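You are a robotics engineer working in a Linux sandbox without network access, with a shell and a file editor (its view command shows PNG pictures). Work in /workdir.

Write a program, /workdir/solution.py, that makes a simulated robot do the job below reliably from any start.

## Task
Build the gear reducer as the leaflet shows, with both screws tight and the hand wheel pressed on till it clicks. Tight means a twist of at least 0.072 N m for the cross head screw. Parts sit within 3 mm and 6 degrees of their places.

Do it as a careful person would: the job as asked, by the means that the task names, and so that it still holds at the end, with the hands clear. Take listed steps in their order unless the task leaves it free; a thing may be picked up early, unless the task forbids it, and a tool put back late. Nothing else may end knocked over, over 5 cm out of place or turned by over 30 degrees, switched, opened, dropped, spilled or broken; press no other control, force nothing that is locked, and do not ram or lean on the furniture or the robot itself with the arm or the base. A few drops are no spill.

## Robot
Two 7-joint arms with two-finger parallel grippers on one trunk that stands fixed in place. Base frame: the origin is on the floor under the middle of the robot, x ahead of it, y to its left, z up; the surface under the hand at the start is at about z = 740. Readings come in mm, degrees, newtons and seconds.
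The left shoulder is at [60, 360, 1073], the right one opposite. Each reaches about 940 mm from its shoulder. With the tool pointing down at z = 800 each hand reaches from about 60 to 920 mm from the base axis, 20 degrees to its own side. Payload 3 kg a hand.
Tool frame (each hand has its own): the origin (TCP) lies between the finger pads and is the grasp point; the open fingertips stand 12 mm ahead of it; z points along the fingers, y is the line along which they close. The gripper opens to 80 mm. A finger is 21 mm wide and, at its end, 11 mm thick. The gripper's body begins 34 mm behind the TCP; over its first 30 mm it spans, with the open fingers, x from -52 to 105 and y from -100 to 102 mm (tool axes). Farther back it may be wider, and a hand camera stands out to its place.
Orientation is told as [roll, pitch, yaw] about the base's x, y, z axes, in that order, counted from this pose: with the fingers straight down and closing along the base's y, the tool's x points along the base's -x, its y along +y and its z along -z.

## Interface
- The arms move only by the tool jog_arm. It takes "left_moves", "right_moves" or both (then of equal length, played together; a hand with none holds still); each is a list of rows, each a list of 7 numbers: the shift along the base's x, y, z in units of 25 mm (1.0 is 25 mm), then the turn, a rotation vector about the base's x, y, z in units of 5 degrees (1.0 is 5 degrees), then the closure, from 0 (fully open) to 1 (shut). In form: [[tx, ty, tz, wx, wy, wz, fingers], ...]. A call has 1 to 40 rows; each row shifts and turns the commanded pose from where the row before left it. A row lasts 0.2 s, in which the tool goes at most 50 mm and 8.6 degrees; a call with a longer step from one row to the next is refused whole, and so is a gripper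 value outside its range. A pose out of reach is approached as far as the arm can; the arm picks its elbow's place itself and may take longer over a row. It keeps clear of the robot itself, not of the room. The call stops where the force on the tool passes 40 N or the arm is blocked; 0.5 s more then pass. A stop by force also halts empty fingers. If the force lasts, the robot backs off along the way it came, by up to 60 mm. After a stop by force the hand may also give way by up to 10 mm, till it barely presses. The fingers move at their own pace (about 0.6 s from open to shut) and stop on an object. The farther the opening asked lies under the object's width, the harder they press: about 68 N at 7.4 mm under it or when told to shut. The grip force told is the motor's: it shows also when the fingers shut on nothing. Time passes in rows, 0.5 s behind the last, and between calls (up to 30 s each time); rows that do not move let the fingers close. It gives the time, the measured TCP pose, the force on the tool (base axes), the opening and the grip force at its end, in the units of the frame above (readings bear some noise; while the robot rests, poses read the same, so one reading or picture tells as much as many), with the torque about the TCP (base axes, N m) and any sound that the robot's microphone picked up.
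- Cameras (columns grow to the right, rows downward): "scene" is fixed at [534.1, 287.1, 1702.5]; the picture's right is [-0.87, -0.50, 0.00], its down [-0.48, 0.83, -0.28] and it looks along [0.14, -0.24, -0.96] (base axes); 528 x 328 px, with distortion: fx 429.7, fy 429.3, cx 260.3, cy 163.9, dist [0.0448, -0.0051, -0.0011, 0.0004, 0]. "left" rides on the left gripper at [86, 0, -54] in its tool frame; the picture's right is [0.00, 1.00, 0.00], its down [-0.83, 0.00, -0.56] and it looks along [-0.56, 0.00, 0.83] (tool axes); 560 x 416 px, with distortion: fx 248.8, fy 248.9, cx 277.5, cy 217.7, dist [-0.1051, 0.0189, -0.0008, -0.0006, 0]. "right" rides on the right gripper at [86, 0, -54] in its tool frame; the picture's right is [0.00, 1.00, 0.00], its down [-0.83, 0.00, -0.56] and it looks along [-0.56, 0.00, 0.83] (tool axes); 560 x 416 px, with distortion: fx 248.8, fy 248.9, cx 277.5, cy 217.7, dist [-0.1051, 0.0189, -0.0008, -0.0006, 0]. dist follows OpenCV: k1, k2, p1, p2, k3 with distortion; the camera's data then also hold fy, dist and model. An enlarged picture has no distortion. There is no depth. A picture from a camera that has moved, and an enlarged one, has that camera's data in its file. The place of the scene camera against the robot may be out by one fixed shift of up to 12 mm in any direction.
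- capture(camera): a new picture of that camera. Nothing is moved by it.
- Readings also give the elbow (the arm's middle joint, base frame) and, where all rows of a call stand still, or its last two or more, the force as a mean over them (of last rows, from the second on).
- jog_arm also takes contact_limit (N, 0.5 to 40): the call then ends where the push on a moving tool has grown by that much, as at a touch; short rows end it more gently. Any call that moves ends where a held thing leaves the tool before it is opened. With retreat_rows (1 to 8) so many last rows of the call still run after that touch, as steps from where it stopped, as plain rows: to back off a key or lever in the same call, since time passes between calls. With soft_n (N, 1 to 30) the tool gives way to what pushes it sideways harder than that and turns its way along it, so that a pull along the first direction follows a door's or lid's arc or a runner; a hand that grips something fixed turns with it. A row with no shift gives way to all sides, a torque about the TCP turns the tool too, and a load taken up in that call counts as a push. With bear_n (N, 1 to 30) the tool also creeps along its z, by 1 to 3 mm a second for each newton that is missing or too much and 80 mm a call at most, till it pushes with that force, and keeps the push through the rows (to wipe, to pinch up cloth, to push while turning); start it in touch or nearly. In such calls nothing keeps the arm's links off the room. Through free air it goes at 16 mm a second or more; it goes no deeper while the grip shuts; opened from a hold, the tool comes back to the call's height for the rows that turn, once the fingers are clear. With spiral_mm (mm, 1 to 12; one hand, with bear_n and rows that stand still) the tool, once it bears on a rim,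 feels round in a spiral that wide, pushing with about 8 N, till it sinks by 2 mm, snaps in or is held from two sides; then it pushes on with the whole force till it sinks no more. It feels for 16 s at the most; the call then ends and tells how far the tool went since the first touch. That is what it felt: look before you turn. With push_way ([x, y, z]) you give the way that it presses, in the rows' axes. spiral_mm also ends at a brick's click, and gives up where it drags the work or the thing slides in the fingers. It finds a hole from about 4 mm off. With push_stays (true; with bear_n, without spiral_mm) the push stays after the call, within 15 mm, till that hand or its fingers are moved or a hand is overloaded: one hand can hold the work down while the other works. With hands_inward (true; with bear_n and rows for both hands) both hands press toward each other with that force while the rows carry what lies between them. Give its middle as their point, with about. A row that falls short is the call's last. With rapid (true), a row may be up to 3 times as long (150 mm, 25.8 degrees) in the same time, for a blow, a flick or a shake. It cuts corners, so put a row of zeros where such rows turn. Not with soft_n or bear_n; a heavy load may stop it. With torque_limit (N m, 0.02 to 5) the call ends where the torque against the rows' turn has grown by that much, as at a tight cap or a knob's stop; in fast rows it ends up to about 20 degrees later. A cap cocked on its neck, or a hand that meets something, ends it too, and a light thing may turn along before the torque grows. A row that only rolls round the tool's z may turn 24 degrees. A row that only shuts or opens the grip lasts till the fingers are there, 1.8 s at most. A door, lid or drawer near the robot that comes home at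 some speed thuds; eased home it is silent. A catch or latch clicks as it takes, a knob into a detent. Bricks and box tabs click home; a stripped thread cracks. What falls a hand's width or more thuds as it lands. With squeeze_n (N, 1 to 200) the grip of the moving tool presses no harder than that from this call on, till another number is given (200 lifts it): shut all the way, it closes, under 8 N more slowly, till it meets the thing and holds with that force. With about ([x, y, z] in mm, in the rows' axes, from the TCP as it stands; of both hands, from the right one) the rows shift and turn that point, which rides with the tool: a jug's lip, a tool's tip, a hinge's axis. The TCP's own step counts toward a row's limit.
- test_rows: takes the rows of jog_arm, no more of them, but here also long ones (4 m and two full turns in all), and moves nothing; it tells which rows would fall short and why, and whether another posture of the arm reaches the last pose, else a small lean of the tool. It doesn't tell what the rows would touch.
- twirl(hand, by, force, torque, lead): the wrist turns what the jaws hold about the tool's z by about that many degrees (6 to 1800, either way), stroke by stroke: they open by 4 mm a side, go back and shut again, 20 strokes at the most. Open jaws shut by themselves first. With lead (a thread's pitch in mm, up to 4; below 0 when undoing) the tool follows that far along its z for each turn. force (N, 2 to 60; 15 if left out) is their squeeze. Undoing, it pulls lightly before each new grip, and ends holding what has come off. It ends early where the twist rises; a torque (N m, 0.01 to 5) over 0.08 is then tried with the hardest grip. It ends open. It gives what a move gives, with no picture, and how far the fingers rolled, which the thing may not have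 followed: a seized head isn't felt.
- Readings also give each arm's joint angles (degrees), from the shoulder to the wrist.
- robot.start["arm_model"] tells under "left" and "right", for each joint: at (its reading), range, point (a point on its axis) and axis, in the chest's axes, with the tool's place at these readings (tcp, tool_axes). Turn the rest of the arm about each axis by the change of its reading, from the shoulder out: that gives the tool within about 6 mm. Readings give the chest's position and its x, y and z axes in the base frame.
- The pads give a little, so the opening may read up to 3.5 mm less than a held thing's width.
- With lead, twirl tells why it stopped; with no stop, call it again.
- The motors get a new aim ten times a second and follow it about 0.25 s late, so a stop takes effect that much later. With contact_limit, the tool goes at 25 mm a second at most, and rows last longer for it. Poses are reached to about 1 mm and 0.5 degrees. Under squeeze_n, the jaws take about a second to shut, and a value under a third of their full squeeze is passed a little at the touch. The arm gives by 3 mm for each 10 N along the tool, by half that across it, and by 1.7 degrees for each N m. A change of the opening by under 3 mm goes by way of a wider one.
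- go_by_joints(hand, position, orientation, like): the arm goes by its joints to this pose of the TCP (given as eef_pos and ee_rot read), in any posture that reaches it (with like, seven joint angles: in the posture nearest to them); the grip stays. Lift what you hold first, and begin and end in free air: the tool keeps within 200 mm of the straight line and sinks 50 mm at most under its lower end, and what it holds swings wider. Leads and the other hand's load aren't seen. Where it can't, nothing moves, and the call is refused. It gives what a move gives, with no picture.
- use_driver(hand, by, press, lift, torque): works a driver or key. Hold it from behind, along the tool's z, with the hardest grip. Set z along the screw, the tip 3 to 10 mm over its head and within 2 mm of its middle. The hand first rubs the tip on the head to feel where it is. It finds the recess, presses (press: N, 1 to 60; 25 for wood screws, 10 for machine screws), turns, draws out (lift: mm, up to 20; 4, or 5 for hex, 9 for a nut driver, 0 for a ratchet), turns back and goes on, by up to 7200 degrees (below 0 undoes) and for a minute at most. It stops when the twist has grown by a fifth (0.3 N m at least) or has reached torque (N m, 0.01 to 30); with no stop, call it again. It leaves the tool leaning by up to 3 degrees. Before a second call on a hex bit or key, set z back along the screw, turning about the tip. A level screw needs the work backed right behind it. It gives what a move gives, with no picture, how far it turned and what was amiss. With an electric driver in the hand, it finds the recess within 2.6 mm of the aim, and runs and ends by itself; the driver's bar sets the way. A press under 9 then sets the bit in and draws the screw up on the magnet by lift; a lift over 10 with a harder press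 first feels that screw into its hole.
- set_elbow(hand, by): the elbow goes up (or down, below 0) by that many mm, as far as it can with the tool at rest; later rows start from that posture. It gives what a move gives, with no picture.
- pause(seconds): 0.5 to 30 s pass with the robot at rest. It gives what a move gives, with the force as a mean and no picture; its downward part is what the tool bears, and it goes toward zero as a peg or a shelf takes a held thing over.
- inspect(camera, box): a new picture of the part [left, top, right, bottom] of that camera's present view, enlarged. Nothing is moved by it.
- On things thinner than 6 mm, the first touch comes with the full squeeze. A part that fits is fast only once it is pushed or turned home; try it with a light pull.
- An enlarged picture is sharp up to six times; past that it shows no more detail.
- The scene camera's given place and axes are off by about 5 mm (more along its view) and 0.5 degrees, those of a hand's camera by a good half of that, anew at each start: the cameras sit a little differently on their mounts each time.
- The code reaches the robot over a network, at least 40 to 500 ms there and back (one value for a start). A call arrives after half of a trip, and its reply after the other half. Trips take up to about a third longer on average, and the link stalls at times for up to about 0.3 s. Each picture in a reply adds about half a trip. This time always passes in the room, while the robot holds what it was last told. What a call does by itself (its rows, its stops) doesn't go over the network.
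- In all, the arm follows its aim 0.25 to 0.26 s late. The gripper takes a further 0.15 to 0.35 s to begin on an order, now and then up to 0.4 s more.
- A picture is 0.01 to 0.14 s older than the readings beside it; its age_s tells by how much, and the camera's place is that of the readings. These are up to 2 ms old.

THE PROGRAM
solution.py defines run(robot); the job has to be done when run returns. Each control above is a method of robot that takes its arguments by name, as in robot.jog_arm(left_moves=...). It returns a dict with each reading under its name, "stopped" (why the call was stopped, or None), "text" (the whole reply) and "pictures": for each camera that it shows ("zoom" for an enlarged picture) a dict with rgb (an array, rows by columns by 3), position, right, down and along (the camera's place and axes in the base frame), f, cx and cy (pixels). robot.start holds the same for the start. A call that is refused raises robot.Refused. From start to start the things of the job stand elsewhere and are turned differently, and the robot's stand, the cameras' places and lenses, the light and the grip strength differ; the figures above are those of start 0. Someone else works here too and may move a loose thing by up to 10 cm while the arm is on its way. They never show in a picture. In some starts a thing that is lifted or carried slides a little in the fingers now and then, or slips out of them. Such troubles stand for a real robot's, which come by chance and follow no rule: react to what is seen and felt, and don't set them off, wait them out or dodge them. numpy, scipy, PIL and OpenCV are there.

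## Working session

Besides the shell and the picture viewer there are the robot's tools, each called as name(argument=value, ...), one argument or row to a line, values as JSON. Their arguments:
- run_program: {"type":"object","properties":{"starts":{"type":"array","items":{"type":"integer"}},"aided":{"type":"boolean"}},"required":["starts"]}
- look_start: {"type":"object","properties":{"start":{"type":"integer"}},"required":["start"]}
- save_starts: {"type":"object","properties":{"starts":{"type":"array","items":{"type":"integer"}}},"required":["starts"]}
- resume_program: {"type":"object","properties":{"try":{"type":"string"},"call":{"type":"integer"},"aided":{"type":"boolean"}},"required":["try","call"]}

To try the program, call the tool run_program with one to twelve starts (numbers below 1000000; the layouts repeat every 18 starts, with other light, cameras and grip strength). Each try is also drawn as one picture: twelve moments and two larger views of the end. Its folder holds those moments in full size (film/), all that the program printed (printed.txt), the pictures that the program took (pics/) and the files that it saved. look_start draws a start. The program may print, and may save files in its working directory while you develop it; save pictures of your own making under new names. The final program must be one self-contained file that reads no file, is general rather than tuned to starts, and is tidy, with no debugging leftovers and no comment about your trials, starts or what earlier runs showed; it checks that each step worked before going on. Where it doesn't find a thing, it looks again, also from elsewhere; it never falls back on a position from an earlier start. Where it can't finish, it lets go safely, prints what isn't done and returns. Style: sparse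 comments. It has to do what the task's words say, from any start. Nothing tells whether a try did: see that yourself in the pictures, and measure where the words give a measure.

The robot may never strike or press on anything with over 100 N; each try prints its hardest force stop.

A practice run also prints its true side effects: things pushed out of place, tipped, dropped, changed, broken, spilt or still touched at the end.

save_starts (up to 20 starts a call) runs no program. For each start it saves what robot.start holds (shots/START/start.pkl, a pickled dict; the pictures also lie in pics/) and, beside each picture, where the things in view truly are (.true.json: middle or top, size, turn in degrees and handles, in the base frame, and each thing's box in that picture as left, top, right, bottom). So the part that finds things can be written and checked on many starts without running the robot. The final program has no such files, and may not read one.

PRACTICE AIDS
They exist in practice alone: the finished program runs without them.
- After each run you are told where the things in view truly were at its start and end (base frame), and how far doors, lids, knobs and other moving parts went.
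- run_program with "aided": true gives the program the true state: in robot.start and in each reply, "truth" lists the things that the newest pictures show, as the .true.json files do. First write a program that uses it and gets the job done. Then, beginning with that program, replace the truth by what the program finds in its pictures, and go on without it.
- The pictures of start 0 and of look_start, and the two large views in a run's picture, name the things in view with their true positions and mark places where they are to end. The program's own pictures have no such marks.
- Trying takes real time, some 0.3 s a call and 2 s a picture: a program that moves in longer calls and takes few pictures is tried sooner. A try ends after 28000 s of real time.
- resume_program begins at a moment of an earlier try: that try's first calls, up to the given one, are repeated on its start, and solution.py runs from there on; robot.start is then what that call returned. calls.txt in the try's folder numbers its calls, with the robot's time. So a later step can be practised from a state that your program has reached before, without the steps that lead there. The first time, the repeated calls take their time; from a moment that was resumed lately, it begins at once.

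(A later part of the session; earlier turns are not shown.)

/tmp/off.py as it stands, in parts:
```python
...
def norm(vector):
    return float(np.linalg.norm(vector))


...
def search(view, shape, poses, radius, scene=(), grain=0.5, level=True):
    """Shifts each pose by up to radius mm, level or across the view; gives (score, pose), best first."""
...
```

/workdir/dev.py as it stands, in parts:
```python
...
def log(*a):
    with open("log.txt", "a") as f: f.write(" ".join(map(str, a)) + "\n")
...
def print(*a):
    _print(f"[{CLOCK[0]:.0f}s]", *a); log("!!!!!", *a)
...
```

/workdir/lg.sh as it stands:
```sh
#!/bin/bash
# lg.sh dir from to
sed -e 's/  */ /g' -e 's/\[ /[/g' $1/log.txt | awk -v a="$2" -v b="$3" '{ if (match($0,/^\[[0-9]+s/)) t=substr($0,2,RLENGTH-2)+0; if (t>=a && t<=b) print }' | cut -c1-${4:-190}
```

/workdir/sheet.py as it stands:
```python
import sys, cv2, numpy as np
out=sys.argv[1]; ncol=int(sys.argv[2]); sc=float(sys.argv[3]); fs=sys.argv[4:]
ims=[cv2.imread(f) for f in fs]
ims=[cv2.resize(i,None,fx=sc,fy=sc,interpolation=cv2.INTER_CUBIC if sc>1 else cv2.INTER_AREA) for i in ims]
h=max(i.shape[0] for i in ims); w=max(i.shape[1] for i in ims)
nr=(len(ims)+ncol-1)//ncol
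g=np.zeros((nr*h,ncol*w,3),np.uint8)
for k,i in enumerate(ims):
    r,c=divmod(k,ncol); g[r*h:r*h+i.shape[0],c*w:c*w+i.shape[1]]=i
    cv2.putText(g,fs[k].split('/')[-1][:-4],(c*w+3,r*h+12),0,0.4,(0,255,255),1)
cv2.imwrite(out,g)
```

run_program(
  starts=[605,414,415,416,417,420,422,426],
  aided=true,
)

```text
start 605: the program ran to its end; ended at 1003 s after 481 calls; force stops 0; side effects: none; picture: runs/045_start605/film.png
truly, at the start (base frame, mm): reducer base middle [660.0, 29.0, 769.0], turned -90.0 degrees; flanged bush middle [715.0, 162.0, 748.0], turned -59.0 degrees; input shaft middle [807.0, 336.0, 783.0], turned -96.0 degrees; flanged bush middle [734.0, 220.0, 748.0], turned -121.0 degrees; short shaft middle [803.0, 293.0, 774.0], turned -96.0 degrees; flanged bush middle [701.0, 279.0, 748.0], turned -102.0 degrees; short shaft middle [798.0, 250.0, 774.0], turned -96.0 degrees; pinion gear middle [632.0, 234.0, 757.0], turned -74.0 degrees; double gear middle [638.0, 352.0, 757.0], turned -92.0 degrees; gear spacer middle [586.0, -54.0, 747.0], turned -57.0 degrees; output gear middle [632.0, -215.0, 751.0], turned -75.0 degrees; bearing bridge middle [785.0, -22.0, 758.0], turned -110.0 degrees; cross head screw middle [794.0, 207.0, 757.0], turned -96.0 degrees; cross head screw middle [789.0, 165.0, 757.0], turned -96.0 degrees; hand wheel middle [807.0, -150.0, 749.0], turned -75.0 degrees; shaft holder middle [798.0, 251.0, 748.0], turned -96.0 degrees
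truly, at the end (base frame, mm): reducer base middle [659.0, 29.0, 769.0], turned -90.0 degrees; flanged bush middle [659.0, 75.0, 754.0], turned -112.0 degrees; input shaft middle [659.0, 75.0, 789.0], turned -112.0 degrees; flanged bush middle [659.0, 34.0, 754.0], turned -172.0 degrees; short shaft middle [659.0, 34.0, 780.0], turned -84.0 degrees; flanged bush middle [659.0, -6.0, 754.0], turned -165.0 degrees; short shaft middle [659.0, -6.0, 780.0], turned -88.0 degrees; pinion gear middle [659.0, 75.0, 780.0], turned -108.0 degrees; double gear middle [659.0, 34.0, 779.0], turned -149.0 degrees; gear spacer middle [659.0, -6.0, 768.0], turned -36.0 degrees; output gear middle [659.0, -6.0, 786.0], turned -30.0 degrees; bearing bridge middle [659.0, 29.0, 803.0], turned -90.0 degrees; cross head screw middle [658.0, 109.0, 803.0], turned -145.0 degrees; cross head screw middle [660.0, -51.0, 803.0], turned -155.0 degrees; hand wheel middle [659.0, 75.0, 823.0], turned -54.0 degrees
[0s] as it is
[997s] The reducer is built.

start 414: the program ran to its end; ended at 1581 s after 652 calls; force stops 2, the hardest at 40 N; side effects: none; picture: runs/045_start414/film.png
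truly, at the start (base frame, mm): reducer base middle [664.0, 52.0, 769.0], turned -68.0 degrees; flanged bush middle [777.0, 175.0, 748.0], turned -91.0 degrees; input shaft middle [786.0, 423.0, 783.0], turned -89.0 degrees; flanged bush middle [699.0, 258.0, 748.0], turned -72.0 degrees; short shaft middle [787.0, 380.0, 774.0], turned -89.0 degrees; flanged bush middle [722.0, 354.0, 748.0], turned -96.0 degrees; short shaft middle [788.0, 337.0, 774.0], turned -89.0 degrees; pinion gear middle [630.0, 214.0, 757.0], turned -68.0 degrees; double gear middle [627.0, 293.0, 757.0], turned -77.0 degrees; gear spacer middle [631.0, -164.0, 747.0], turned -53.0 degrees; output gear middle [597.0, -226.0, 751.0], turned -82.0 degrees; bearing bridge middle [799.0, -17.0, 758.0], turned -67.0 degrees; cross head screw middle [789.0, 294.0, 757.0], turned -89.0 degrees; cross head screw middle [790.0, 251.0, 757.0], turned -89.0 degrees; hand wheel middle [732.0, -154.0, 749.0], turned -80.0 degrees; bridge rest middle [799.0, -17.0, 747.0], turned -67.0 degrees
truly, at the end (base frame, mm): reducer base middle [661.0, 52.0, 769.0], turned -70.0 degrees; flanged bush middle [645.0, 95.0, 754.0], turned -67.0 degrees; input shaft middle [645.0, 96.0, 789.0], turned -127.0 degrees; short shaft middle [659.0, 58.0, 780.0], turned -130.0 degrees; flanged bush middle [673.0, 20.0, 754.0], turned 170.0 degrees; short shaft middle [673.0, 20.0, 780.0], turned -130.0 degrees; pinion gear middle [645.0, 96.0, 779.0], turned -68.0 degrees; double gear middle [659.0, 57.0, 779.0], turned -70.0 degrees; gear spacer middle [673.0, 20.0, 768.0], turned -22.0 degrees; output gear middle [673.0, 20.0, 786.0], turned -70.0 degrees; bearing bridge middle [661.0, 52.0, 803.0], turned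 -70.0 degrees; cross head screw middle [633.0, 127.0, 803.0], turned -137.0 degrees; cross head screw middle [689.0, -23.0, 803.0], turned 96.0 degrees; hand wheel middle [645.0, 96.0, 823.0], turned -60.0 degrees; cross screwdriver middle [786.0, -331.0, 755.0], turned -20.0 degrees; shaft holder middle [786.0, 337.0, 748.0], turned -88.0 degrees
[0s] drops {0: 15, 8: 16, 12: 14}
[111s] Trying again: the bush is not where it was.
[161s] SLIP bush [665.6, 103.3, 840.4]
[164s] Trying again: the bush slipped out of the fingers.
[516s] SLIP pinion [644.5, 95.8, 893.0]
[519s] Trying again: the pinion slipped out of the fingers.
[680s] Trying again: the screw is not seen in its place.
[926s] SLIP screw [735.7, 98.0, 856.2]
[930s] Trying again: the screw slipped out of the fingers.
[1575s] The reducer is built.

start 415: the program ran to its end; ended at 1114 s after 507 calls; force stops 0; side effects: none; picture: runs/045_start415/film.png
truly, at the start (base frame, mm): reducer base middle [708.0, 22.0, 769.0], turned -78.0 degrees; flanged bush middle [724.0, 213.0, 748.0], turned -91.0 degrees; input shaft middle [830.0, 387.0, 783.0], turned -68.0 degrees; flanged bush middle [743.0, 161.0, 748.0], turned -81.0 degrees; short shaft middle [846.0, 348.0, 774.0], turned -68.0 degrees; flanged bush middle [713.0, 277.0, 748.0], turned -104.0 degrees; short shaft middle [863.0, 308.0, 774.0], turned -68.0 degrees; pinion gear middle [574.0, 84.0, 757.0], turned -119.0 degrees; double gear middle [671.0, 351.0, 757.0], turned -95.0 degrees; gear spacer middle [578.0, -92.0, 747.0], turned -67.0 degrees; output gear middle [646.0, -204.0, 751.0], turned -117.0 degrees; bearing bridge middle [862.0, 38.0, 758.0], turned -103.0 degrees; cross head screw middle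 [879.0, 268.0, 757.0], turned -68.0 degrees; cross head screw middle [895.0, 228.0, 757.0], turned -68.0 degrees; hand wheel middle [622.0, -45.0, 749.0], turned -75.0 degrees; cross screwdriver middle [829.0, -228.0, 755.0], turned -18.0 degrees
truly, at the end (base frame, mm): reducer base middle [709.0, 22.0, 769.0], turned -80.0 degrees; flanged bush middle [708.0, 28.0, 754.0], turned -110.0 degrees; input shaft middle [701.0, 68.0, 789.0], turned -91.0 degrees; flanged bush middle [701.0, 67.0, 754.0], turned -120.0 degrees; short shaft middle [708.0, 28.0, 780.0], turned -80.0 degrees; flanged bush middle [715.0, -12.0, 754.0], turned -138.0 degrees; short shaft middle [715.0, -12.0, 780.0], turned -87.0 degrees; pinion gear middle [701.0, 68.0, 780.0], turned -96.0 degrees; double gear middle [708.0, 28.0, 779.0], turned -140.0 degrees; gear spacer middle [715.0, -12.0, 768.0], turned -70.0 degrees; output gear middle [715.0, -12.0, 786.0], turned -89.0 degrees; bearing bridge middle [710.0, 22.0, 803.0], turned -80.0 degrees; cross head screw middle [695.0, 101.0, 803.0], turned -130.0 degrees; cross head screw middle [723.0, -57.0, 803.0], turned -124.0 degrees; hand wheel middle [702.0, 68.0, 823.0], turned -74.0 degrees
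[0s] drops {5: 34, 10: 17, 6: 33}
[101s] SLIP bridge [771.0, -234.1, 911.1]
[104s] Trying again: the bridge slipped out of the fingers.
[1108s] The reducer is built.

start 416: the program ran to its end; ended at 1619 s after 653 calls; force stops 0; side effects: none; picture: runs/045_start416/film.png
truly, at the start (base frame, mm): reducer base middle [653.0, 52.0, 769.0], turned -69.0 degrees; flanged bush middle [867.0, 102.0, 748.0], turned -91.0 degrees; input shaft middle [781.0, 325.0, 783.0], turned -89.0 degrees; flanged bush middle [855.0, 218.0, 748.0], turned -123.0 degrees; short shaft middle [782.0, 282.0, 774.0], turned -89.0 degrees; flanged bush middle [602.0, 365.0, 748.0], turned -69.0 degrees; short shaft middle [782.0, 239.0, 774.0], turned -89.0 degrees; pinion gear middle [662.0, 241.0, 757.0], turned -84.0 degrees; double gear middle [612.0, 305.0, 757.0], turned -88.0 degrees; gear spacer middle [656.0, -151.0, 747.0], turned -77.0 degrees; output gear middle [589.0, -187.0, 751.0], turned -95.0 degrees; bearing bridge middle [848.0, -44.0, 758.0], turned -93.0 degrees; hand wheel middle [708.0, -164.0, 749.0], turned -55.0 degrees; shaft holder middle [782.0, 240.0, 748.0], turned -89.0 degrees
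truly, at the end (base frame, mm): reducer base middle [656.0, 54.0, 769.0], turned -72.0 degrees; flanged bush middle [641.0, 98.0, 754.0], turned 73.0 degrees; input shaft middle [642.0, 98.0, 789.0], turned -107.0 degrees; short shaft middle [655.0, 60.0, 780.0], turned -133.0 degrees; flanged bush middle [667.0, 21.0, 754.0], turned -72.0 degrees; short shaft middle [667.0, 21.0, 780.0], turned -131.0 degrees; pinion gear middle [641.0, 98.0, 779.0], turned -109.0 degrees; double gear middle [655.0, 60.0, 779.0], turned -133.0 degrees; gear spacer middle [667.0, 21.0, 768.0], turned -20.0 degrees; output gear middle [667.0, 21.0, 786.0], turned -68.0 degrees; bearing bridge middle [656.0, 54.0, 803.0], turned -72.0 degrees; cross head screw middle [631.0, 129.0, 803.0], turned 118.0 degrees; cross head screw middle [682.0, -22.0, 803.0], turned -164.0 degrees; hand wheel middle [642.0, 97.0, 823.0], turned -44.0 degrees
[0s] drops {11: 7, 9: 11, 13: 16}
[524s] SLIP output gear [611.8, -122.1, 869.9]
[527s] Trying again: the output gear slipped out of the fingers.
[579s] Trying again: the output gear is not where it was.
[725s] Trying again: the bridge did not go home.
[773s] SLIP screw [782.7, 197.1, 845.5]
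[776s] Trying again: the screw slipped out of the fingers.
[1526s] SLIP hand wheel [661.2, 26.1, 872.8]
[1530s] Trying again: the hand wheel slipped out of the fingers.
[1612s] The reducer is built.

start 417: the program ran to its end; ended at 3145 s after 650 calls; force stops 0; side effects: gb shaft1 on the floor; picture: runs/045_start417/film.png
truly, at the start (base frame, mm): reducer base middle [697.0, 61.0, 769.0], turned -88.0 degrees; flanged bush middle [744.0, 208.0, 748.0], turned -100.0 degrees; input shaft middle [822.0, 394.0, 783.0], turned -94.0 degrees; flanged bush middle [727.0, 254.0, 748.0], turned -101.0 degrees; short shaft middle [819.0, 351.0, 774.0], turned -94.0 degrees; flanged bush middle [731.0, 341.0, 748.0], turned -54.0 degrees; short shaft middle [816.0, 308.0, 774.0], turned -94.0 degrees; pinion gear middle [597.0, 223.0, 757.0], turned -115.0 degrees; double gear middle [646.0, 295.0, 757.0], turned -100.0 degrees; gear spacer middle [761.0, -152.0, 747.0], turned -106.0 degrees; output gear middle [593.0, -151.0, 751.0], turned -112.0 degrees; bearing bridge middle [819.0, 42.0, 758.0], turned -85.0 degrees; cross head screw middle [813.0, 265.0, 757.0], turned -94.0 degrees; cross head screw middle [809.0, 222.0, 757.0], turned -94.0 degrees; hand wheel middle [681.0, -194.0, 749.0], turned -76.0 degrees; cross screwdriver middle [672.0, -347.0, 755.0], turned -23.0 degrees
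truly, at the end (base frame, mm): reducer base middle [696.0, 62.0, 769.0], turned -88.0 degrees; flanged bush middle [695.0, 108.0, 754.0], turned -141.0 degrees; input shaft middle [695.0, 108.0, 789.0], turned -138.0 degrees; flanged bush middle [696.0, 68.0, 754.0], turned -100.0 degrees; flanged bush middle [697.0, 27.0, 754.0], turned -122.0 degrees; short shaft middle [814.0, 309.0, 774.0], turned -93.0 degrees; pinion gear middle [597.0, 223.0, 757.0], turned -115.0 degrees; double gear middle [646.0, 295.0, 757.0], turned -100.0 degrees; gear spacer middle [761.0, -152.0, 747.0], turned -106.0 degrees; output gear middle [593.0, -151.0, 751.0], turned -112.0 degrees; bearing bridge middle [819.0, 42.0, 758.0], turned -85.0 degrees; cross head screw middle [812.0, 267.0, 757.0], turned -93.0 degrees; cross head screw middle [809.0, 224.0, 757.0], turned -93.0 degrees; hand wheel middle [681.0, -194.0, 749.0], turned -76.0 degrees; cross screwdriver middle [672.0, -347.0, 755.0], turned -23.0 degrees
[0s] drops {12: 32, 10: 10, 6: 33}
[238s] SLIP short shaft [783.2, 282.5, 896.3]
[242s] Trying again: the short shaft slipped out of the fingers.
[415s] SLIP short shaft [660.0, 449.5, 761.0]
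[419s] Trying again: the short shaft slipped out of the fingers.
[483s] SLIP short shaft [640.1, 422.7, 888.6]
[487s] Trying again: the short shaft slipped out of the fingers.
[989s] Trying again: the short shaft is nowhere to be seen.
[1452s] Trying again: the short shaft is nowhere to be seen.
[2020s] Trying again: the short shaft is nowhere to be seen.
[2589s] Trying again: the short shaft is nowhere to be seen.
[3140s] Stopped, since the short shaft is nowhere to be seen. Not done: fitting the short shaft, fitting the short shaft, fitting the spacer, fitting the double gear, fitting the pinion, fitting the output gear, fitting the bridge, fitting the screw, fitting the screw, starting the first screw, tightening the second screw, tightening the first screw, pressing on the hand wheel.

start 420: the program ran to its end; ended at 1085 s after 508 calls; force stops 0; side effects: none; picture: runs/045_start420/film.png
truly, at the start (base frame, mm): reducer base middle [644.0, 17.0, 769.0], turned -96.0 degrees; flanged bush middle [668.0, 169.0, 748.0], turned -85.0 degrees; input shaft middle [894.0, 383.0, 783.0], turned -113.0 degrees; flanged bush middle [760.0, 220.0, 748.0], turned -118.0 degrees; short shaft middle [877.0, 343.0, 774.0], turned -113.0 degrees; flanged bush middle [696.0, 245.0, 748.0], turned -104.0 degrees; short shaft middle [860.0, 304.0, 774.0], turned -113.0 degrees; pinion gear middle [586.0, 194.0, 757.0], turned -81.0 degrees; double gear middle [651.0, 312.0, 757.0], turned -99.0 degrees; gear spacer middle [582.0, -147.0, 747.0], turned -81.0 degrees; output gear middle [665.0, -251.0, 751.0], turned -107.0 degrees; bearing bridge middle [778.0, -12.0, 758.0], turned -123.0 degrees; cross head screw middle [844.0, 264.0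, 757.0], turned -113.0 degrees; cross head screw middle [827.0, 224.0, 757.0], turned -113.0 degrees; hand wheel middle [733.0, -132.0, 749.0], turned -74.0 degrees; cross screwdriver middle [823.0, -224.0, 755.0], turned -7.0 degrees
truly, at the end (base frame, mm): reducer base middle [644.0, 18.0, 769.0], turned -96.0 degrees; flanged bush middle [649.0, 64.0, 754.0], turned -50.0 degrees; input shaft middle [649.0, 64.0, 789.0], turned -97.0 degrees; flanged bush middle [640.0, -16.0, 754.0], turned -161.0 degrees; short shaft middle [645.0, 24.0, 780.0], turned -124.0 degrees; short shaft middle [640.0, -16.0, 780.0], turned 139.0 degrees; pinion gear middle [649.0, 64.0, 779.0], turned -96.0 degrees; double gear middle [645.0, 24.0, 779.0], turned -125.0 degrees; gear spacer middle [640.0, -16.0, 768.0], turned -76.0 degrees; output gear middle [640.0, -16.0, 786.0], turned -39.0 degrees; bearing bridge middle [645.0, 17.0, 803.0], turned -96.0 degrees; cross head screw middle [653.0, 98.0, 803.0], turned 155.0 degrees; cross head screw middle [635.0, -61.0, 803.0], turned 172.0 degrees; hand wheel middle [649.0, 64.0, 823.0], turned -62.0 degrees
[0s] drops {8: 6, 0: 29, 11: 25}
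[381s] SLIP pinion [584.1, 194.9, 844.6]
[384s] Trying again: the pinion slipped out of the fingers.
[1078s] The reducer is built.

start 422: the program ran to its end; ended at 1410 s after 535 calls; force stops 0; side effects: none; picture: runs/045_start422/film.png
truly, at the start (base frame, mm): reducer base middle [645.0, 54.0, 769.0], turned -92.0 degrees; flanged bush middle [857.0, 81.0, 748.0], turned -121.0 degrees; input shaft middle [824.0, 346.0, 783.0], turned -96.0 degrees; flanged bush middle [658.0, 258.0, 748.0], turned -96.0 degrees; short shaft middle [820.0, 303.0, 774.0], turned -96.0 degrees; flanged bush middle [717.0, 268.0, 748.0], turned -108.0 degrees; short shaft middle [815.0, 261.0, 774.0], turned -96.0 degrees; pinion gear middle [598.0, 242.0, 757.0], turned -69.0 degrees; double gear middle [595.0, 327.0, 757.0], turned -105.0 degrees; gear spacer middle [594.0, -121.0, 747.0], turned -124.0 degrees; output gear middle [679.0, -186.0, 751.0], turned -75.0 degrees; bearing bridge middle [780.0, -27.0, 758.0], turned -69.0 degrees; hand wheel middle [810.0, -163.0, 749.0], turned -101.0 degrees; bridge rest middle [780.0, -27.0, 747.0], turned -69.0 degrees
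truly, at the end (base frame, mm): reducer base middle [644.0, 57.0, 769.0], turned -93.0 degrees; flanged bush middle [647.0, 103.0, 754.0], turned -46.0 degrees; input shaft middle [647.0, 104.0, 789.0], turned -106.0 degrees; flanged bush middle [645.0, 63.0, 754.0], turned 161.0 degrees; short shaft middle [645.0, 63.0, 780.0], turned -96.0 degrees; flanged bush middle [642.0, 23.0, 754.0], turned -158.0 degrees; short shaft middle [642.0, 23.0, 780.0], turned -96.0 degrees; pinion gear middle [647.0, 103.0, 779.0], turned -106.0 degrees; double gear middle [645.0, 63.0, 779.0], turned -156.0 degrees; gear spacer middle [642.0, 23.0, 768.0], turned -145.0 degrees; output gear middle [642.0, 23.0, 786.0], turned -33.0 degrees; bearing bridge middle [645.0, 57.0, 803.0], turned -93.0 degrees; cross head screw middle [649.0, 137.0, 803.0], turned -170.0 degrees; cross head screw middle [640.0, -23.0, 803.0], turned 18.0 degrees; hand wheel middle [648.0, 104.0, 823.0], turned -74.0 degrees; cross screwdriver middle [678.0, -352.0, 755.0], turned 13.0 degrees
[0s] drops {11: 31, 12: 20, 6: 16}
[320s] SLIP spacer [643.2, 19.6, 857.9]
[324s] Trying again: the spacer slipped out of the fingers.
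[650s] SLIP screw [640.9, -25.1, 853.6]
[654s] Trying again: the screw slipped out of the fingers.
[737s] Trying again: no hold fits the screw as it lies.
[1402s] The reducer is built.

start 426: the program ran to its end; ended at 2463 s after 781 calls; force stops 1, the hardest at 40 N; side effects: none; picture: runs/045_start426/film.png
truly, at the start (base frame, mm): reducer base middle [687.0, 42.0, 769.0], turned -96.0 degrees; flanged bush middle [768.0, 176.0, 748.0], turned -77.0 degrees; input shaft middle [890.0, 390.0, 783.0], turned -123.0 degrees; flanged bush middle [829.0, 149.0, 748.0], turned -102.0 degrees; short shaft middle [867.0, 354.0, 774.0], turned -123.0 degrees; flanged bush middle [726.0, 230.0, 748.0], turned -124.0 degrees; short shaft middle [843.0, 318.0, 774.0], turned -123.0 degrees; pinion gear middle [609.0, 234.0, 757.0], turned -111.0 degrees; double gear middle [635.0, 327.0, 757.0], turned -90.0 degrees; gear spacer middle [650.0, -150.0, 747.0], turned -58.0 degrees; output gear middle [657.0, -244.0, 751.0], turned -78.0 degrees; bearing bridge middle [839.0, -5.0, 758.0], turned -87.0 degrees; cross head screw middle [820.0, 281.0, 757.0], turned -123.0 degrees; cross head screw middle [797.0, 245.0, 757.0], turned -123.0 degrees; hand wheel middle [733.0, -136.0, 749.0], turned -67.0 degrees; cross screwdriver middle [818.0, -202.0, 755.0], turned -2.0 degrees
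truly, at the end (base frame, mm): reducer base middle [685.0, 45.0, 769.0], turned -97.0 degrees; flanged bush middle [691.0, 91.0, 754.0], turned -92.0 degrees; input shaft middle [691.0, 91.0, 789.0], turned -93.0 degrees; short shaft middle [686.0, 51.0, 780.0], turned -89.0 degrees; flanged bush middle [681.0, 11.0, 754.0], turned -157.0 degrees; short shaft middle [681.0, 11.0, 780.0], turned -64.0 degrees; pinion gear middle [691.0, 91.0, 780.0], turned -154.0 degrees; double gear middle [686.0, 51.0, 779.0], turned -149.0 degrees; gear spacer middle [681.0, 11.0, 768.0], turned -53.0 degrees; output gear middle [681.0, 11.0, 786.0], turned 0.0 degrees; bearing bridge middle [685.0, 45.0, 803.0], turned -97.0 degrees; cross head screw middle [695.0, 125.0, 803.0], turned -165.0 degrees; cross head screw middle [676.0, -34.0, 803.0], turned 176.0 degrees; hand wheel middle [690.0, 91.0, 823.0], turned -54.0 degrees
[0s] drops {4: 26, 0: 15, 5: 28}
[133s] SLIP bush [691.6, 86.3, 844.1]
[136s] Trying again: the bush slipped out of the fingers.
[301s] SLIP short shaft [686.5, 46.7, 845.7]
[305s] Trying again: the short shaft slipped out of the fingers.
[385s] SLIP short shaft [683.8, 6.1, 824.9]
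[388s] Trying again: the short shaft slipped out of the fingers.
[1115s] Trying again: the short shaft is nowhere to be seen.
[1831s] SLIP bridge [652.4, 308.3, 817.4]
[1835s] Trying again: the bridge slipped out of the fingers.
[2456s] The reducer is built.
```

```bash
cd /workdir && cp clean_v3.py solution.py && ./lg.sh runs/045_start417 215 560 210 | grep -v -E "suspect|made out|examine" | head -90
```

```text
[221s #104] n041 locate short shaft 0.79 [-4.29 2.04 0.26 0.1 0.04 0.2 ]
[224s #105] pick short shaft left -123.81 [0. 0. 0.] 46.79 [0. 0. 9.] 42.00 0.00
[231s #108] touched 8.90 38.2 [2.9 -1.6 2.1]
[233s #109] gripped 8.60 60.7 [1. -1.5 0. ] 0.28
 <jog_arm #111> stopped in row 10 (left hand): the held thing left the tool; the commanded pose is now the measured one
 at [783.2, 282.5, 896.3] [0.2, 0.0, -127.3] F [-0.5, -1.5, 0.1] T [0.09, -0.03, -0.01] 0.0
!!!!! Trying again: the short shaft slipped out of the fingers.
 truth [([814.0, 309.0, 774.0], -93.0, 0)]
 truth []
 truth []
 truth []
 truth []
 truth [([764.0, 374.0, 745.0], 32.0, 90)]
 truth [([764.0, 374.0, 745.0], 32.0, 90)]
[394s #145] n056 locate short shaft 0.89 [-1.87 0.11 0.5 0.21 -0.13 -0.4 ]
[397s #146] pick short shaft left -57.62 [2.18 1.38 0. ] 84.38 [-6. -0. 9.] 42.00 90.58
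[404s #149] touched 10.00 24.8 [-0.1 -0.9 0.1]
[406s #150] gripped 9.90 50.2 [1.1 -0.4 -0.2] -0.10
[408s #152] n057 in hand short shaft 0.81 [-0.12 0.01 -0.17 0.59 -1. 0.15]
[408s #152] set down 3.26 [658.66 485.97 744.98] 90.00
 <jog_arm #153> stopped in row 14 (left hand): the held thing left the tool; the commanded pose is now the measured one
 at [660.0, 449.5, 761.0] [0.2, 3.1, -87.4] F [0.2, 0.2, 0.4] T [-0.01, 0.0, 0.01] 0.0
!!!!! Trying again: the short shaft slipped out of the fingers.
 truth [([626.0, 481.0, 745.0], 47.0, 90)]
 truth [([626.0, 481.0, 745.0], 47.0, 90)]
[465s #168] n062 locate short shaft 0.78 [-1.56 1.43 0.98 1.52 -1.22 -0.36]
[467s #169] pick short shaft left -61.53 [38.41 20.83 0. ] 143.38 [-6. 0. 9.] 42.00 91.69
 <jog_arm #171> stopped in row 7 (left hand): the force on the tool changed by as much as was asked; the commanded pose now lies on the row's line, as far along as the tool got
 at [631.7, 469.8, 756.2] [0.2, 43.6, -61.5] F [-0.5, -0.3, 0.4] T [0.03, 0.03, -0.03] 20.0
[476s #173] touched 10.20 22.4 [0.2 -0.3 -0.3]
[478s #174] gripped 9.60 50.2 [-0.3 0.2 0.5] 1.05
 <jog_arm #176> heard: thud, thud, thud | stopped in row 11 (left hand): the held thing left the tool; the commanded pose is now the measured one
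 at [640.1, 422.7, 888.6] [11.9, 36.0, -49.7] F [0.1, -1.3, 1.1] T [0.06, -0.06, -0.03] 0.0
!!!!! Trying again: the short shaft slipped out of the fingers.
 truth []
 truth []
 truth []
```

```bash
cd /workdir && for s in 605 414 415 416 417 420 422 426; do echo -n "$s: "; grep -E "touched|gripped" runs/045_start$s/log.txt | awk '$4<11 {printf "%s%s/%s ", substr($3,1,1), $4, $5} END {print ""}' | cut -c1-400; done; for s in 414 426; do grep -B4 -A4 "passed its limit" runs/045_start$s/log.txt | cut -c1-220; echo ======; done
```

```text
605: g9.00/60.1 g8.50/50.0 g9.40/59.0 g7.70/56.0 g7.60/56.4 
414: t9.10/41.6 g8.80/59.8 t8.70/43.8 g8.70/49.7 t9.10/26.8 g9.00/57.2 t8.20/24.7 g7.40/55.9 t7.60/30.0 g7.50/57.3 g7.40/55.6 t7.70/35.4 g7.60/57.5 g7.60/56.3 
415: t8.80/43.1 g8.80/60.8 t8.90/25.4 g8.60/58.7 t9.20/27.4 g9.00/56.5 t7.90/25.4 g7.60/55.1 t7.80/35.3 g7.60/56.0 
416: t9.10/27.8 g8.60/57.1 t9.10/21.9 g8.40/57.2 t9.20/27.4 g8.90/57.2 t7.50/50.6 g7.50/56.7 t7.70/48.5 g7.50/56.1 t7.80/36.1 g7.60/56.6 
417: t9.20/28.7 g8.90/57.9 t8.90/38.2 g8.60/60.7 t10.00/24.8 g9.90/50.2 t10.20/22.4 g9.60/50.2 
420: t8.90/35.1 g8.90/34.8 t9.20/38.3 g8.90/62.8 t9.00/36.2 g8.80/63.7 t7.90/45.7 g7.90/45.6 t7.60/46.8 g7.60/47.1 
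422: t9.10/42.3 g9.00/60.0 t8.60/43.9 g8.50/50.2 t9.20/26.6 g9.00/56.5 t7.90/22.5 g7.30/55.7 t7.60/35.4 g7.40/56.3 t7.90/23.0 g7.50/55.7 
426: t9.30/38.7 g9.00/61.9 t9.10/36.6 g8.80/61.7 t9.50/33.3 g9.00/61.7 t9.40/33.9 g8.80/61.9 t10.10/33.9 g9.70/59.5 t7.80/45.7 g7.80/46.2 t7.60/45.1 g7.60/46.4 
      truth [([661.0, 277.0, 743.0], -23.0, 78)]
[870s #349]  glinting 0.61
[870s #349] n109 locate screw 1.00 [ 1.09 -0.08  0.   -0.   -0.   -3.  ]
[872s #350]  pick screw left -81.00 [ 0. -0.  0.] 189.66 [-6.   0.   7.5] 14.00 80.00
   <jog_arm #353> stops so far: 1, the hardest at 40 N | stopped in row 1 (left hand): the force on the tool passed its limit at 40 N (the readings are from after the stop); the commanded pose is now the measured one
      at [660.1, 290.1, 751.9] [0.0, 0.0, -81.0] F [-0.7, 0.4, 1.5] T [-0.03, 0.01, 0.01] 12.6
[877s #353]  touched 12.60 0.0 [-0.7  0.4  1.5]
[879s #354]  gripped 7.40 55.6 [-0.1  0.8  0.6] -0.38
[887s #357] n110 in hand screw 0.91 [-2.72  0.01 -0.54 -0.39 -3.74 -2.56]
--
      truth [([703.0, 242.0, 743.0], -152.0, 78)]
[1048s #408]  glinting 0.62
[1048s #408] n125 locate screw 1.00 [-0.41 -0.08  0.   -0.   -0.   -3.  ]
[1050s #409]  pick screw left -81.00 [ 0. -0.  0.] 146.06 [-6.   0.   7.5] 14.00 80.00
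   <jog_arm #412> stops so far: 2, the hardest at 40 N | stopped in row 1 (left hand): the force on the tool passed its limit at 40 N (the readings are from after the stop); the commanded pose is now the measured one
      at [702.2, 252.8, 752.1] [0.0, 0.1, -81.3] F [-0.4, -0.4, 0.1] T [-0.03, -0.03, -0.03] 15.8
[1054s #412]  touched 15.80 0.1 [-0.4 -0.4  0.1]
[1056s #413]  gripped 7.60 56.3 [-0.4 -0.3  0.3] -0.18
[1064s #416] n126 in hand screw 0.85 [-0.4   0.02  0.08 -0.16  0.45 -0.91]
======
[223s #88] n026 base 0.81 [ 1.15 -1.39 -0.52  0.03 -0.16 -0.11]
[229s #90]  bear 5 [-0.07  1.37  2.19  0.24 -0.03 -0.13] [ 0.8 -0.5  4.1]
[231s #92] n027 in hand bush 0.92 [ 0.05 -0.01 -0.03  0.05  0.24  0.  ]
[231s #92]  landed [-1.64 -0.59  2.24 -0.14  0.58 -0.14]
   <jog_arm #93> stops so far: 1, the hardest at 40 N | stopped in row 2 (left hand): the force on the tool passed its limit at 40 N (the readings are from after the stop); the commanded pose is now the measured one
      at [682.4, 7.6, 766.4] [0.0, -0.4, -96.6] F [1.9, 1.0, 0.0] T [-0.01, -0.02, 0.0] 26.1
[235s #95] n028 base 0.80 [-0.41  1.    0.45  0.11 -0.2   0.23]
[235s #95] n029 lift bush 0.80 0.00 [-0.1   0.13  0.48  0.14 -0.14  0.  ]
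      truth reducer base [687.0, 42.0, 769.0] foot/top [740.0, 799.0] yaw -96.0 tilt 0
======
```

```bash
cd /workdir && ./lg.sh runs/045_start414 630 880 210 | grep -v -E "suspect|made out|examine" | head -60; echo; ./lg.sh runs/045_start416 690 745 210 | head -30; echo; ./lg.sh runs/045_start426 380 1400 170 | grep -E "examine|truth|!!!|pick" | awk 'NR%2==1 || /!!!|pick/' | head -70
```

```text
[633s #281] bear 5 [-0.38 0.62 -0.93 0.18 -0.21 -0.07] [0.5 -0.2 3.8]
[634s #283] n088 in hand bridge 0.85 [0.43 -0.02 -0.3 0.58 -0.06 0.03]
[634s #283] landed [-0.15 -0.04 -0.23 0.55 0.44 -0.3 ]
[638s #286] n089 base 0.66 [1.62 -0.37 0.33 -0.08 0.04 -0.24]
[638s #286] n090 lift bridge 0.90 0.00 [-0. 0.1 -0.31 -0.18 0.22 0.01]
 truth reducer base [662.0, 52.0, 769.0] foot/top [740.0, 799.0] yaw -67.0 tilt 0
 truth bearing bridge [663.0, 53.0, 803.0] foot/top [799.0, 807.0] yaw -67.0 tilt 0
[638s #286] ===== fitting the screw
[649s #289] n091 locate screw 0.91 [1.92 0.35 0.52 0.03 0.14 0.03]
[650s #290] pick screw left -18.98 [0. 0. 0.] 66.48 [0. 0. 7.5] 14.00 0.00
[656s #293] touched 8.20 24.7 [-0.3 0.8 0.1]
[658s #294] gripped 7.40 55.9 [0.2 0.2 0.2] -0.31
[664s #297] n092 in hand screw 0.97 [-0.37 0.15 -0.01 17. 2.56 -0.26]
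[664s #298] n093 base 0.82 [-1.06 -2.55 0.41 -0.61 0.14 -0.23]
[674s #300] bear 5 [-0.08 0.79 0.58 -0.06 -0.22 -0.19] [-0.3 -0.1 5.4]
[676s #302] n094 in hand screw 0.93 [1.33 -0.01 -0.93 0.14 1.43 0.24]
[676s #302] landed [-2.59 -1.07 2.91 -0.79 1.07 0.09]
[680s #305] n095 base 0.51 [-0.19 2.32 1.04 0.41 -0.72 -0.02]
[680s #305] n096 lift screw 0.31 0.00 [-0.01 -0.07 -1.01 -0.08 -0.03 -0.04]
 truth reducer base [662.0, 52.0, 769.0] foot/top [740.0, 799.0] yaw -67.0 tilt 0
 truth cross head screw [627.0, 125.0, 807.0] foot/top [798.0, 816.0] yaw -100.0 tilt 19
!!!!! Trying again: the screw is not seen in its place.
[696s #313] loose screw [(0.02, array([710., -14., 759.]), 80), (0.02, array([670., -1., 759.]), 80)]
 truth []
[736s #318] loose screw [(0.14, array([632., 99., 813.]), 80), (0.13, array([637., 89., 813.]), 80)]
 truth [([627.0, 125.0, 807.0], -100.0, 19)]
[770s #322] loose screw [(0.06, array([624., 126., 813.]), 80), (0.06, array([623., 125., 813.]), 80)]
 truth [([627.0, 125.0, 807.0], -100.0, 19)]
[801s #324] glinting 0
[801s #324] n103 locate screw 0.97 [0.04 -0.84 0.12 1.14 0.13 -0.53]
[804s #325] pick screw left -75.80 [-1.17 -0.91 0. ] 194.80 [-0. -0. 10.5] 14.00 18.14
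[810s #328] touched 7.60 30.0 [-0.2 -0.2 -0.2]
[811s #329] gripped 7.50 57.3 [-0.4 -1. -0.6] 0.33
[813s #331] n104 in hand screw 0.90 [1.08 0.08 0.05 -3.7 0.33 -1.03]
[813s #331] set down 17.79 [662.16 270.17 741.48] 51.00
[837s #343] loose screw [(0.61, array([663., 277., 744.]), 80), (0.58, array([663., 278., 744.]), 80)]
 truth [([661.0, 277.0, 743.0], -23.0, 78)]
[858s #347] loose screw [(0.52, array([661., 277., 744.]), 80), (0.44, array([661., 280., 744.]), 80)]
 truth [([661.0, 277.0, 743.0], -23.0, 78)]
[870s #349] glinting 0.61
[870s #349] n109 locate screw 1.00 [1.09 -0.08 0. -0. -0. -3. ]
[872s #350] pick screw left -81.00 [0. -0. 0.] 189.66 [-6. 0. 7.5] 14.00 80.00
 <jog_arm #353> stops so far: 1, the hardest at 40 N | stopped in row 1 (left hand): the force on the tool passed its limit at 40 N (the readings are from after the stop); the commanded pose is now the measured
 at [660.1, 290.1, 751.9] [0.0, 0.0, -81.0] F [-0.7, 0.4, 1.5] T [-0.03, 0.01, 0.01] 12.6
[877s #353] touched 12.60 0.0 [-0.7 0.4 1.5]
[879s #354] gripped 7.40 55.6 [-0.1 0.8 0.6] -0.38

[690s #286] gripped 25.10 57.9 [0.1 0.8 0.2] -0.20
[696s #289] n091 in hand bridge 0.98 [-1.49 0.01 -0.21 -0.57 -0.04 0.05]
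[696s #290] n092 base 0.77 [0.88 -1.19 -0.01 0.47 0.27 -0.27]
[706s #293] bear 5 [2.88 0.66 25.51 2.47 1.23 0.14] [0.1 -0.5 3.9]
 <jog_arm #294> the right tool went since the first touch: [0.1, 0.1, -5.7] | stopped in row 8 (right hand): it sank and bears again, or is held from two sides; the commanded pose is now the measured one
 at [656.2, 52.3, 833.7] [-0.2, -4.2, 111.3] F [-0.4, -0.8, 0.8] T [0.07, 0.04, 0.02] 25.1
[711s #294] spiral [1.48 1.96 21.51 3.83 1.87 0.35] [-0.4 -0.8 0.8]
[715s #295] bear 6 [2.08 -0.14 16.61 3.72 2.16 0.56] [-0.6 -0.7 3.5]
[718s #296] bear 6 [1.88 -0.24 16.71 3.98 2.04 0.45] [1.2 -0.6 6.3]
[722s #297] bear 10 [2.28 0.06 11.91 3.25 1.97 0.26] [0.1 -0.1 7.6]
[723s #298] landed [-1.46 0.88 12.27 -0.48 4.64 0.35]
!!!!! Trying again: the bridge did not go home.
[727s #301] n093 in hand bridge 0.98 [-0.03 0.02 -0.25 -0.35 0.64 0.2 ]
[727s #302] n094 base 0.74 [-2.08 0.08 1.15 0.17 0.42 -0.37]
[737s #305] bear 5 [1.51 -0.22 -0.66 0.2 -0.23 -0.11] [0.5 0.1 4. ]
[739s #307] n095 in hand bridge 0.86 [0.55 -0.01 -0.39 0.22 0.08 0.02]
[739s #307] landed [1.38 1.03 -0.28 0.31 -0.07 -0.03]
[743s #310] n096 base 0.65 [0.07 1.92 -1.33 0.49 0.43 0.17]
[743s #310] n097 lift bridge 0.89 0.00 [0.33 -0.74 0.34 -0.41 -0.32 -0.16]
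 truth reducer base [653.0, 52.0, 769.0] foot/top [740.0, 799.0] yaw -69.0 tilt 0
 truth bearing bridge [653.0, 52.0, 803.0] foot/top [799.0, 807.0] yaw -69.0 tilt 0
[743s #310] ===== fitting the screw

[404s #158] n045 examine 3 short shaft - [685.18 -38.57 755. ]
 truth [([683.0, 8.0, 780.0], -156.0, 1)]
[438s #163] n048 examine 4 short shaft 0.54 [684.39 9.65 780.94] 1.05
[470s #167] n049 examine 5 short shaft 0.44 [682.69 9. 781.43] 0.85
 truth [([687.0, 48.0, 780.0], -88.0, 1), ([683.0, 8.0, 780.0], -156.0, 1)]
[482s #171] n052 examine 6 short shaft 0.36 [682.4 9.37 781.14] 0.51
[495s #175] n053 examine 7 short shaft - [705.79 123.54 755. ]
 truth []
[527s #179] n056 examine 8 short shaft 0.52 [681.86 8.71 780.1 ] 1.03
[558s #183] n057 examine 9 short shaft 0.41 [682.13 8.57 780.82] 1.05
 truth [([687.0, 48.0, 780.0], -88.0, 1), ([683.0, 8.0, 780.0], -156.0, 1)]
[570s #187] n060 examine 10 short shaft 0.38 [683.12 8.41 781.34] 0.94
[600s #196] n061 examine 11 short shaft - [694.47 72.35 755. ]
 truth [([687.0, 48.0, 780.0], -88.0, 1), ([683.0, 8.0, 780.0], -156.0, 1)]
[637s #201] n064 examine 12 short shaft - [854.2 -211.28 755. ]
[666s #207] n065 examine 13 short shaft 0.51 [683.65 9.55 779.65] 0.74
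 truth [([687.0, 48.0, 780.0], -88.0, 1), ([683.0, 8.0, 780.0], -156.0, 1)]
[697s #211] n068 examine 14 short shaft 0.42 [682.82 8.05 780.25] 1.17
[709s #215] n069 examine 15 short shaft 0.37 [682.63 8.9 778.45] 1.14
 truth [([687.0, 48.0, 780.0], -88.0, 1), ([683.0, 8.0, 780.0], -156.0, 1)]
[723s #219] n072 examine 16 short shaft 0.43 [682.54 8. 780.49] 1.12
[740s #223] n073 examine 17 short shaft - [809.34 -215.3 755. ]
 truth []
[773s #230] n076 examine 18 short shaft - [801.54 250.54 755. ]
[799s #234] n077 examine 19 short shaft - [830.87 295.87 755. ]
 truth []
[824s #238] n080 examine 20 short shaft - [860.21 341.21 755. ]
[845s #242] n081 examine 21 short shaft - [889.54 386.55 755. ]
 truth []
[872s #248] n084 examine 22 short shaft - [705.88 49.28 755. ]
[905s #252] n085 examine 23 short shaft - [656.35 95.01 755. ]
 truth [([687.0, 48.0, 780.0], -88.0, 1)]
[936s #256] n088 examine 24 short shaft 0.55 [680.89 8.7 780.16] 1.06
[962s #260] n089 examine 25 short shaft 0.41 [682.86 9.06 780.84] 0.45
 truth [([687.0, 48.0, 780.0], -88.0, 1), ([683.0, 8.0, 780.0], -156.0, 1)]
[974s #264] n092 examine 26 short shaft 0.41 [683.56 8.4 781.5 ] 0.88
[1010s #277] n093 examine 27 short shaft - [653.77 63.66 755. ]
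 truth [([687.0, 48.0, 780.0], -88.0, 1), ([683.0, 8.0, 780.0], -156.0, 1)]
[1040s #281] n096 examine 28 short shaft - [712.8 102.63 755. ]
[1081s #287] n097 examine 29 short shaft - [680.62 101.39 755. ]
 truth [([687.0, 48.0, 780.0], -88.0, 1)]
[1115s #291] n100 examine 30 short shaft - [691.95 142.16 755. ]
!!!!! Trying again: the short shaft is nowhere to be seen.
[1155s #298] n102 examine 31 short shaft - [684.08 -40.2 755. ]
[1191s #303] n103 examine 32 short shaft 0.49 [681.2 8.58 780. ] 0.85
 truth [([687.0, 48.0, 780.0], -88.0, 1), ([683.0, 8.0, 780.0], -156.0, 1)]
[1219s #307] n106 examine 33 short shaft 0.34 [682.26 8.72 778.46] 1.11
[1232s #311] n107 examine 34 short shaft 0.40 [681.53 7.95 781.41] 0.94
 truth [([687.0, 48.0, 780.0], -88.0, 1), ([683.0, 8.0, 780.0], -156.0, 1)]
[1246s #315] n110 examine 35 short shaft - [706.28 76.64 755. ]
[1285s #322] n111 examine 36 short shaft 0.52 [683.06 8.83 779.71] 1.11
 truth [([687.0, 48.0, 780.0], -88.0, 1), ([683.0, 8.0, 780.0], -156.0, 1)]
[1314s #326] n114 examine 37 short shaft 0.39 [681.06 7.83 779.86] 1.03
[1327s #330] n115 examine 38 short shaft 0.42 [681.99 7.69 780.57] 1.07
 truth [([687.0, 48.0, 780.0], -88.0, 1), ([683.0, 8.0, 780.0], -156.0, 1)]
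[1341s #334] n118 examine 39 short shaft 0.42 [682.85 8.18 781.38] 1.34
[1360s #339] n119 examine 40 short shaft - [702.27 125.14 755. ]
 truth []
```

```bash
cd /workdir && python3 sheet.py /tmp/s1.png 3 0.8 runs/045_start414/n091.jpg runs/045_start414/n092.jpg runs/045_start414/n094.jpg runs/045_start414/n096.jpg runs/045_start414/n103.jpg runs/045_start414/n104.jpg; cat > t58.py <<'EOF'
import glob,re,numpy as np,ast
rows=[]
for f in sorted(glob.glob('runs/03[5-9]*/log.txt')+glob.glob('runs/04*/log.txt')):
    L=[l for l in open(f).read().split('\n') if ' examine ' in l or l.startswith('      truth [')]
    E=[]
    for i,l in enumerate(L):
        m=re.search(r'examine (\d+) ([a-z ]+?) ([\d.]+) \[(.*?)\] ([\d.]+)',l)
        if m and i+1<len(L) and L[i+1].startswith('      truth'):
            tr=ast.literal_eval(L[i+1].split('truth ')[1]); p=np.array(m[4].split(),float)
            E.append((int(m[1]),m[2],float(m[3]),p,float(m[5]),min([np.linalg.norm(p-t[0]) for t in tr],default=99)))
    for a,b in zip(E,E[1:]):
        if b[0]==a[0]+1 and a[1]==b[1] and a[2]<0.6 and np.linalg.norm(a[3]-b[3])<4 and b[2]<=0.44 and a[2]>b[2]:
            rows.append((round((a[2]+b[2])/2,2),a[2],b[2],a[1],round(b[5],1),f[5:-8]))
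for r in sorted(rows,reverse=True)[:40]: print(r)
EOF
python3 t58.py
```

```text
(0.49, 0.54, 0.44, 'short shaft', np.float64(1.8), '045_start426')
(0.48, 0.55, 0.41, 'short shaft', np.float64(1.4), '045_start426')
(0.47, 0.5, 0.44, 'short shaft', np.float64(1.6), '045_start426')
(0.46, 0.55, 0.36, 'screw', 99, '036_start309')
(0.46, 0.52, 0.41, 'short shaft', np.float64(1.3), '045_start426')
(0.46, 0.52, 0.39, 'short shaft', np.float64(2.0), '045_start426')
(0.46, 0.51, 0.42, 'short shaft', np.float64(0.3), '045_start426')
(0.45, 0.53, 0.37, 'screw', 99, '036_start309')
(0.44, 0.53, 0.35, 'screw', np.float64(3.3), '035_start304')
(0.42, 0.53, 0.3, 'screw', 99, '035_start304')
(0.42, 0.49, 0.34, 'short shaft', np.float64(1.9), '045_start426')
(0.42, 0.48, 0.36, 'double gear', np.float64(1.4), '043_start407')
(0.42, 0.44, 0.41, 'screw', np.float64(6.7), '035_start304')
(0.42, 0.43, 0.4, 'screw', np.float64(5.9), '037_start314')
(0.41, 0.42, 0.4, 'screw', np.float64(7.2), '036_start309')
(0.4, 0.45, 0.35, 'screw', np.float64(5.7), '035_start304')
(0.4, 0.44, 0.36, 'short shaft', np.float64(1.9), '045_start426')
(0.4, 0.44, 0.35, 'short shaft', np.float64(3.6), '045_start426')
(0.4, 0.42, 0.37, 'short shaft', np.float64(1.8), '045_start426')
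(0.4, 0.41, 0.38, 'short shaft', np.float64(1.4), '045_start426')
(0.4, 0.41, 0.38, 'screw', np.float64(5.5), '035_start304')
(0.39, 0.39, 0.38, 'screw', 99, '035_start304')
(0.37, 0.42, 0.32, 'screw', np.float64(31.3), '035_start304')
(0.37, 0.4, 0.34, 'screw', 99, '037_start312')
(0.36, 0.37, 0.36, 'screw', np.float64(6.7), '035_start304')
(0.36, 0.37, 0.36, 'screw', np.float64(6.3), '037_start308')
(0.35, 0.38, 0.33, 'screw', 99, '035_start304')
(0.32, 0.34, 0.3, 'screw', np.float64(12.0), '037_start312')
(0.29, 0.3, 0.29, 'screw', np.float64(4.7), '035_start304')
```

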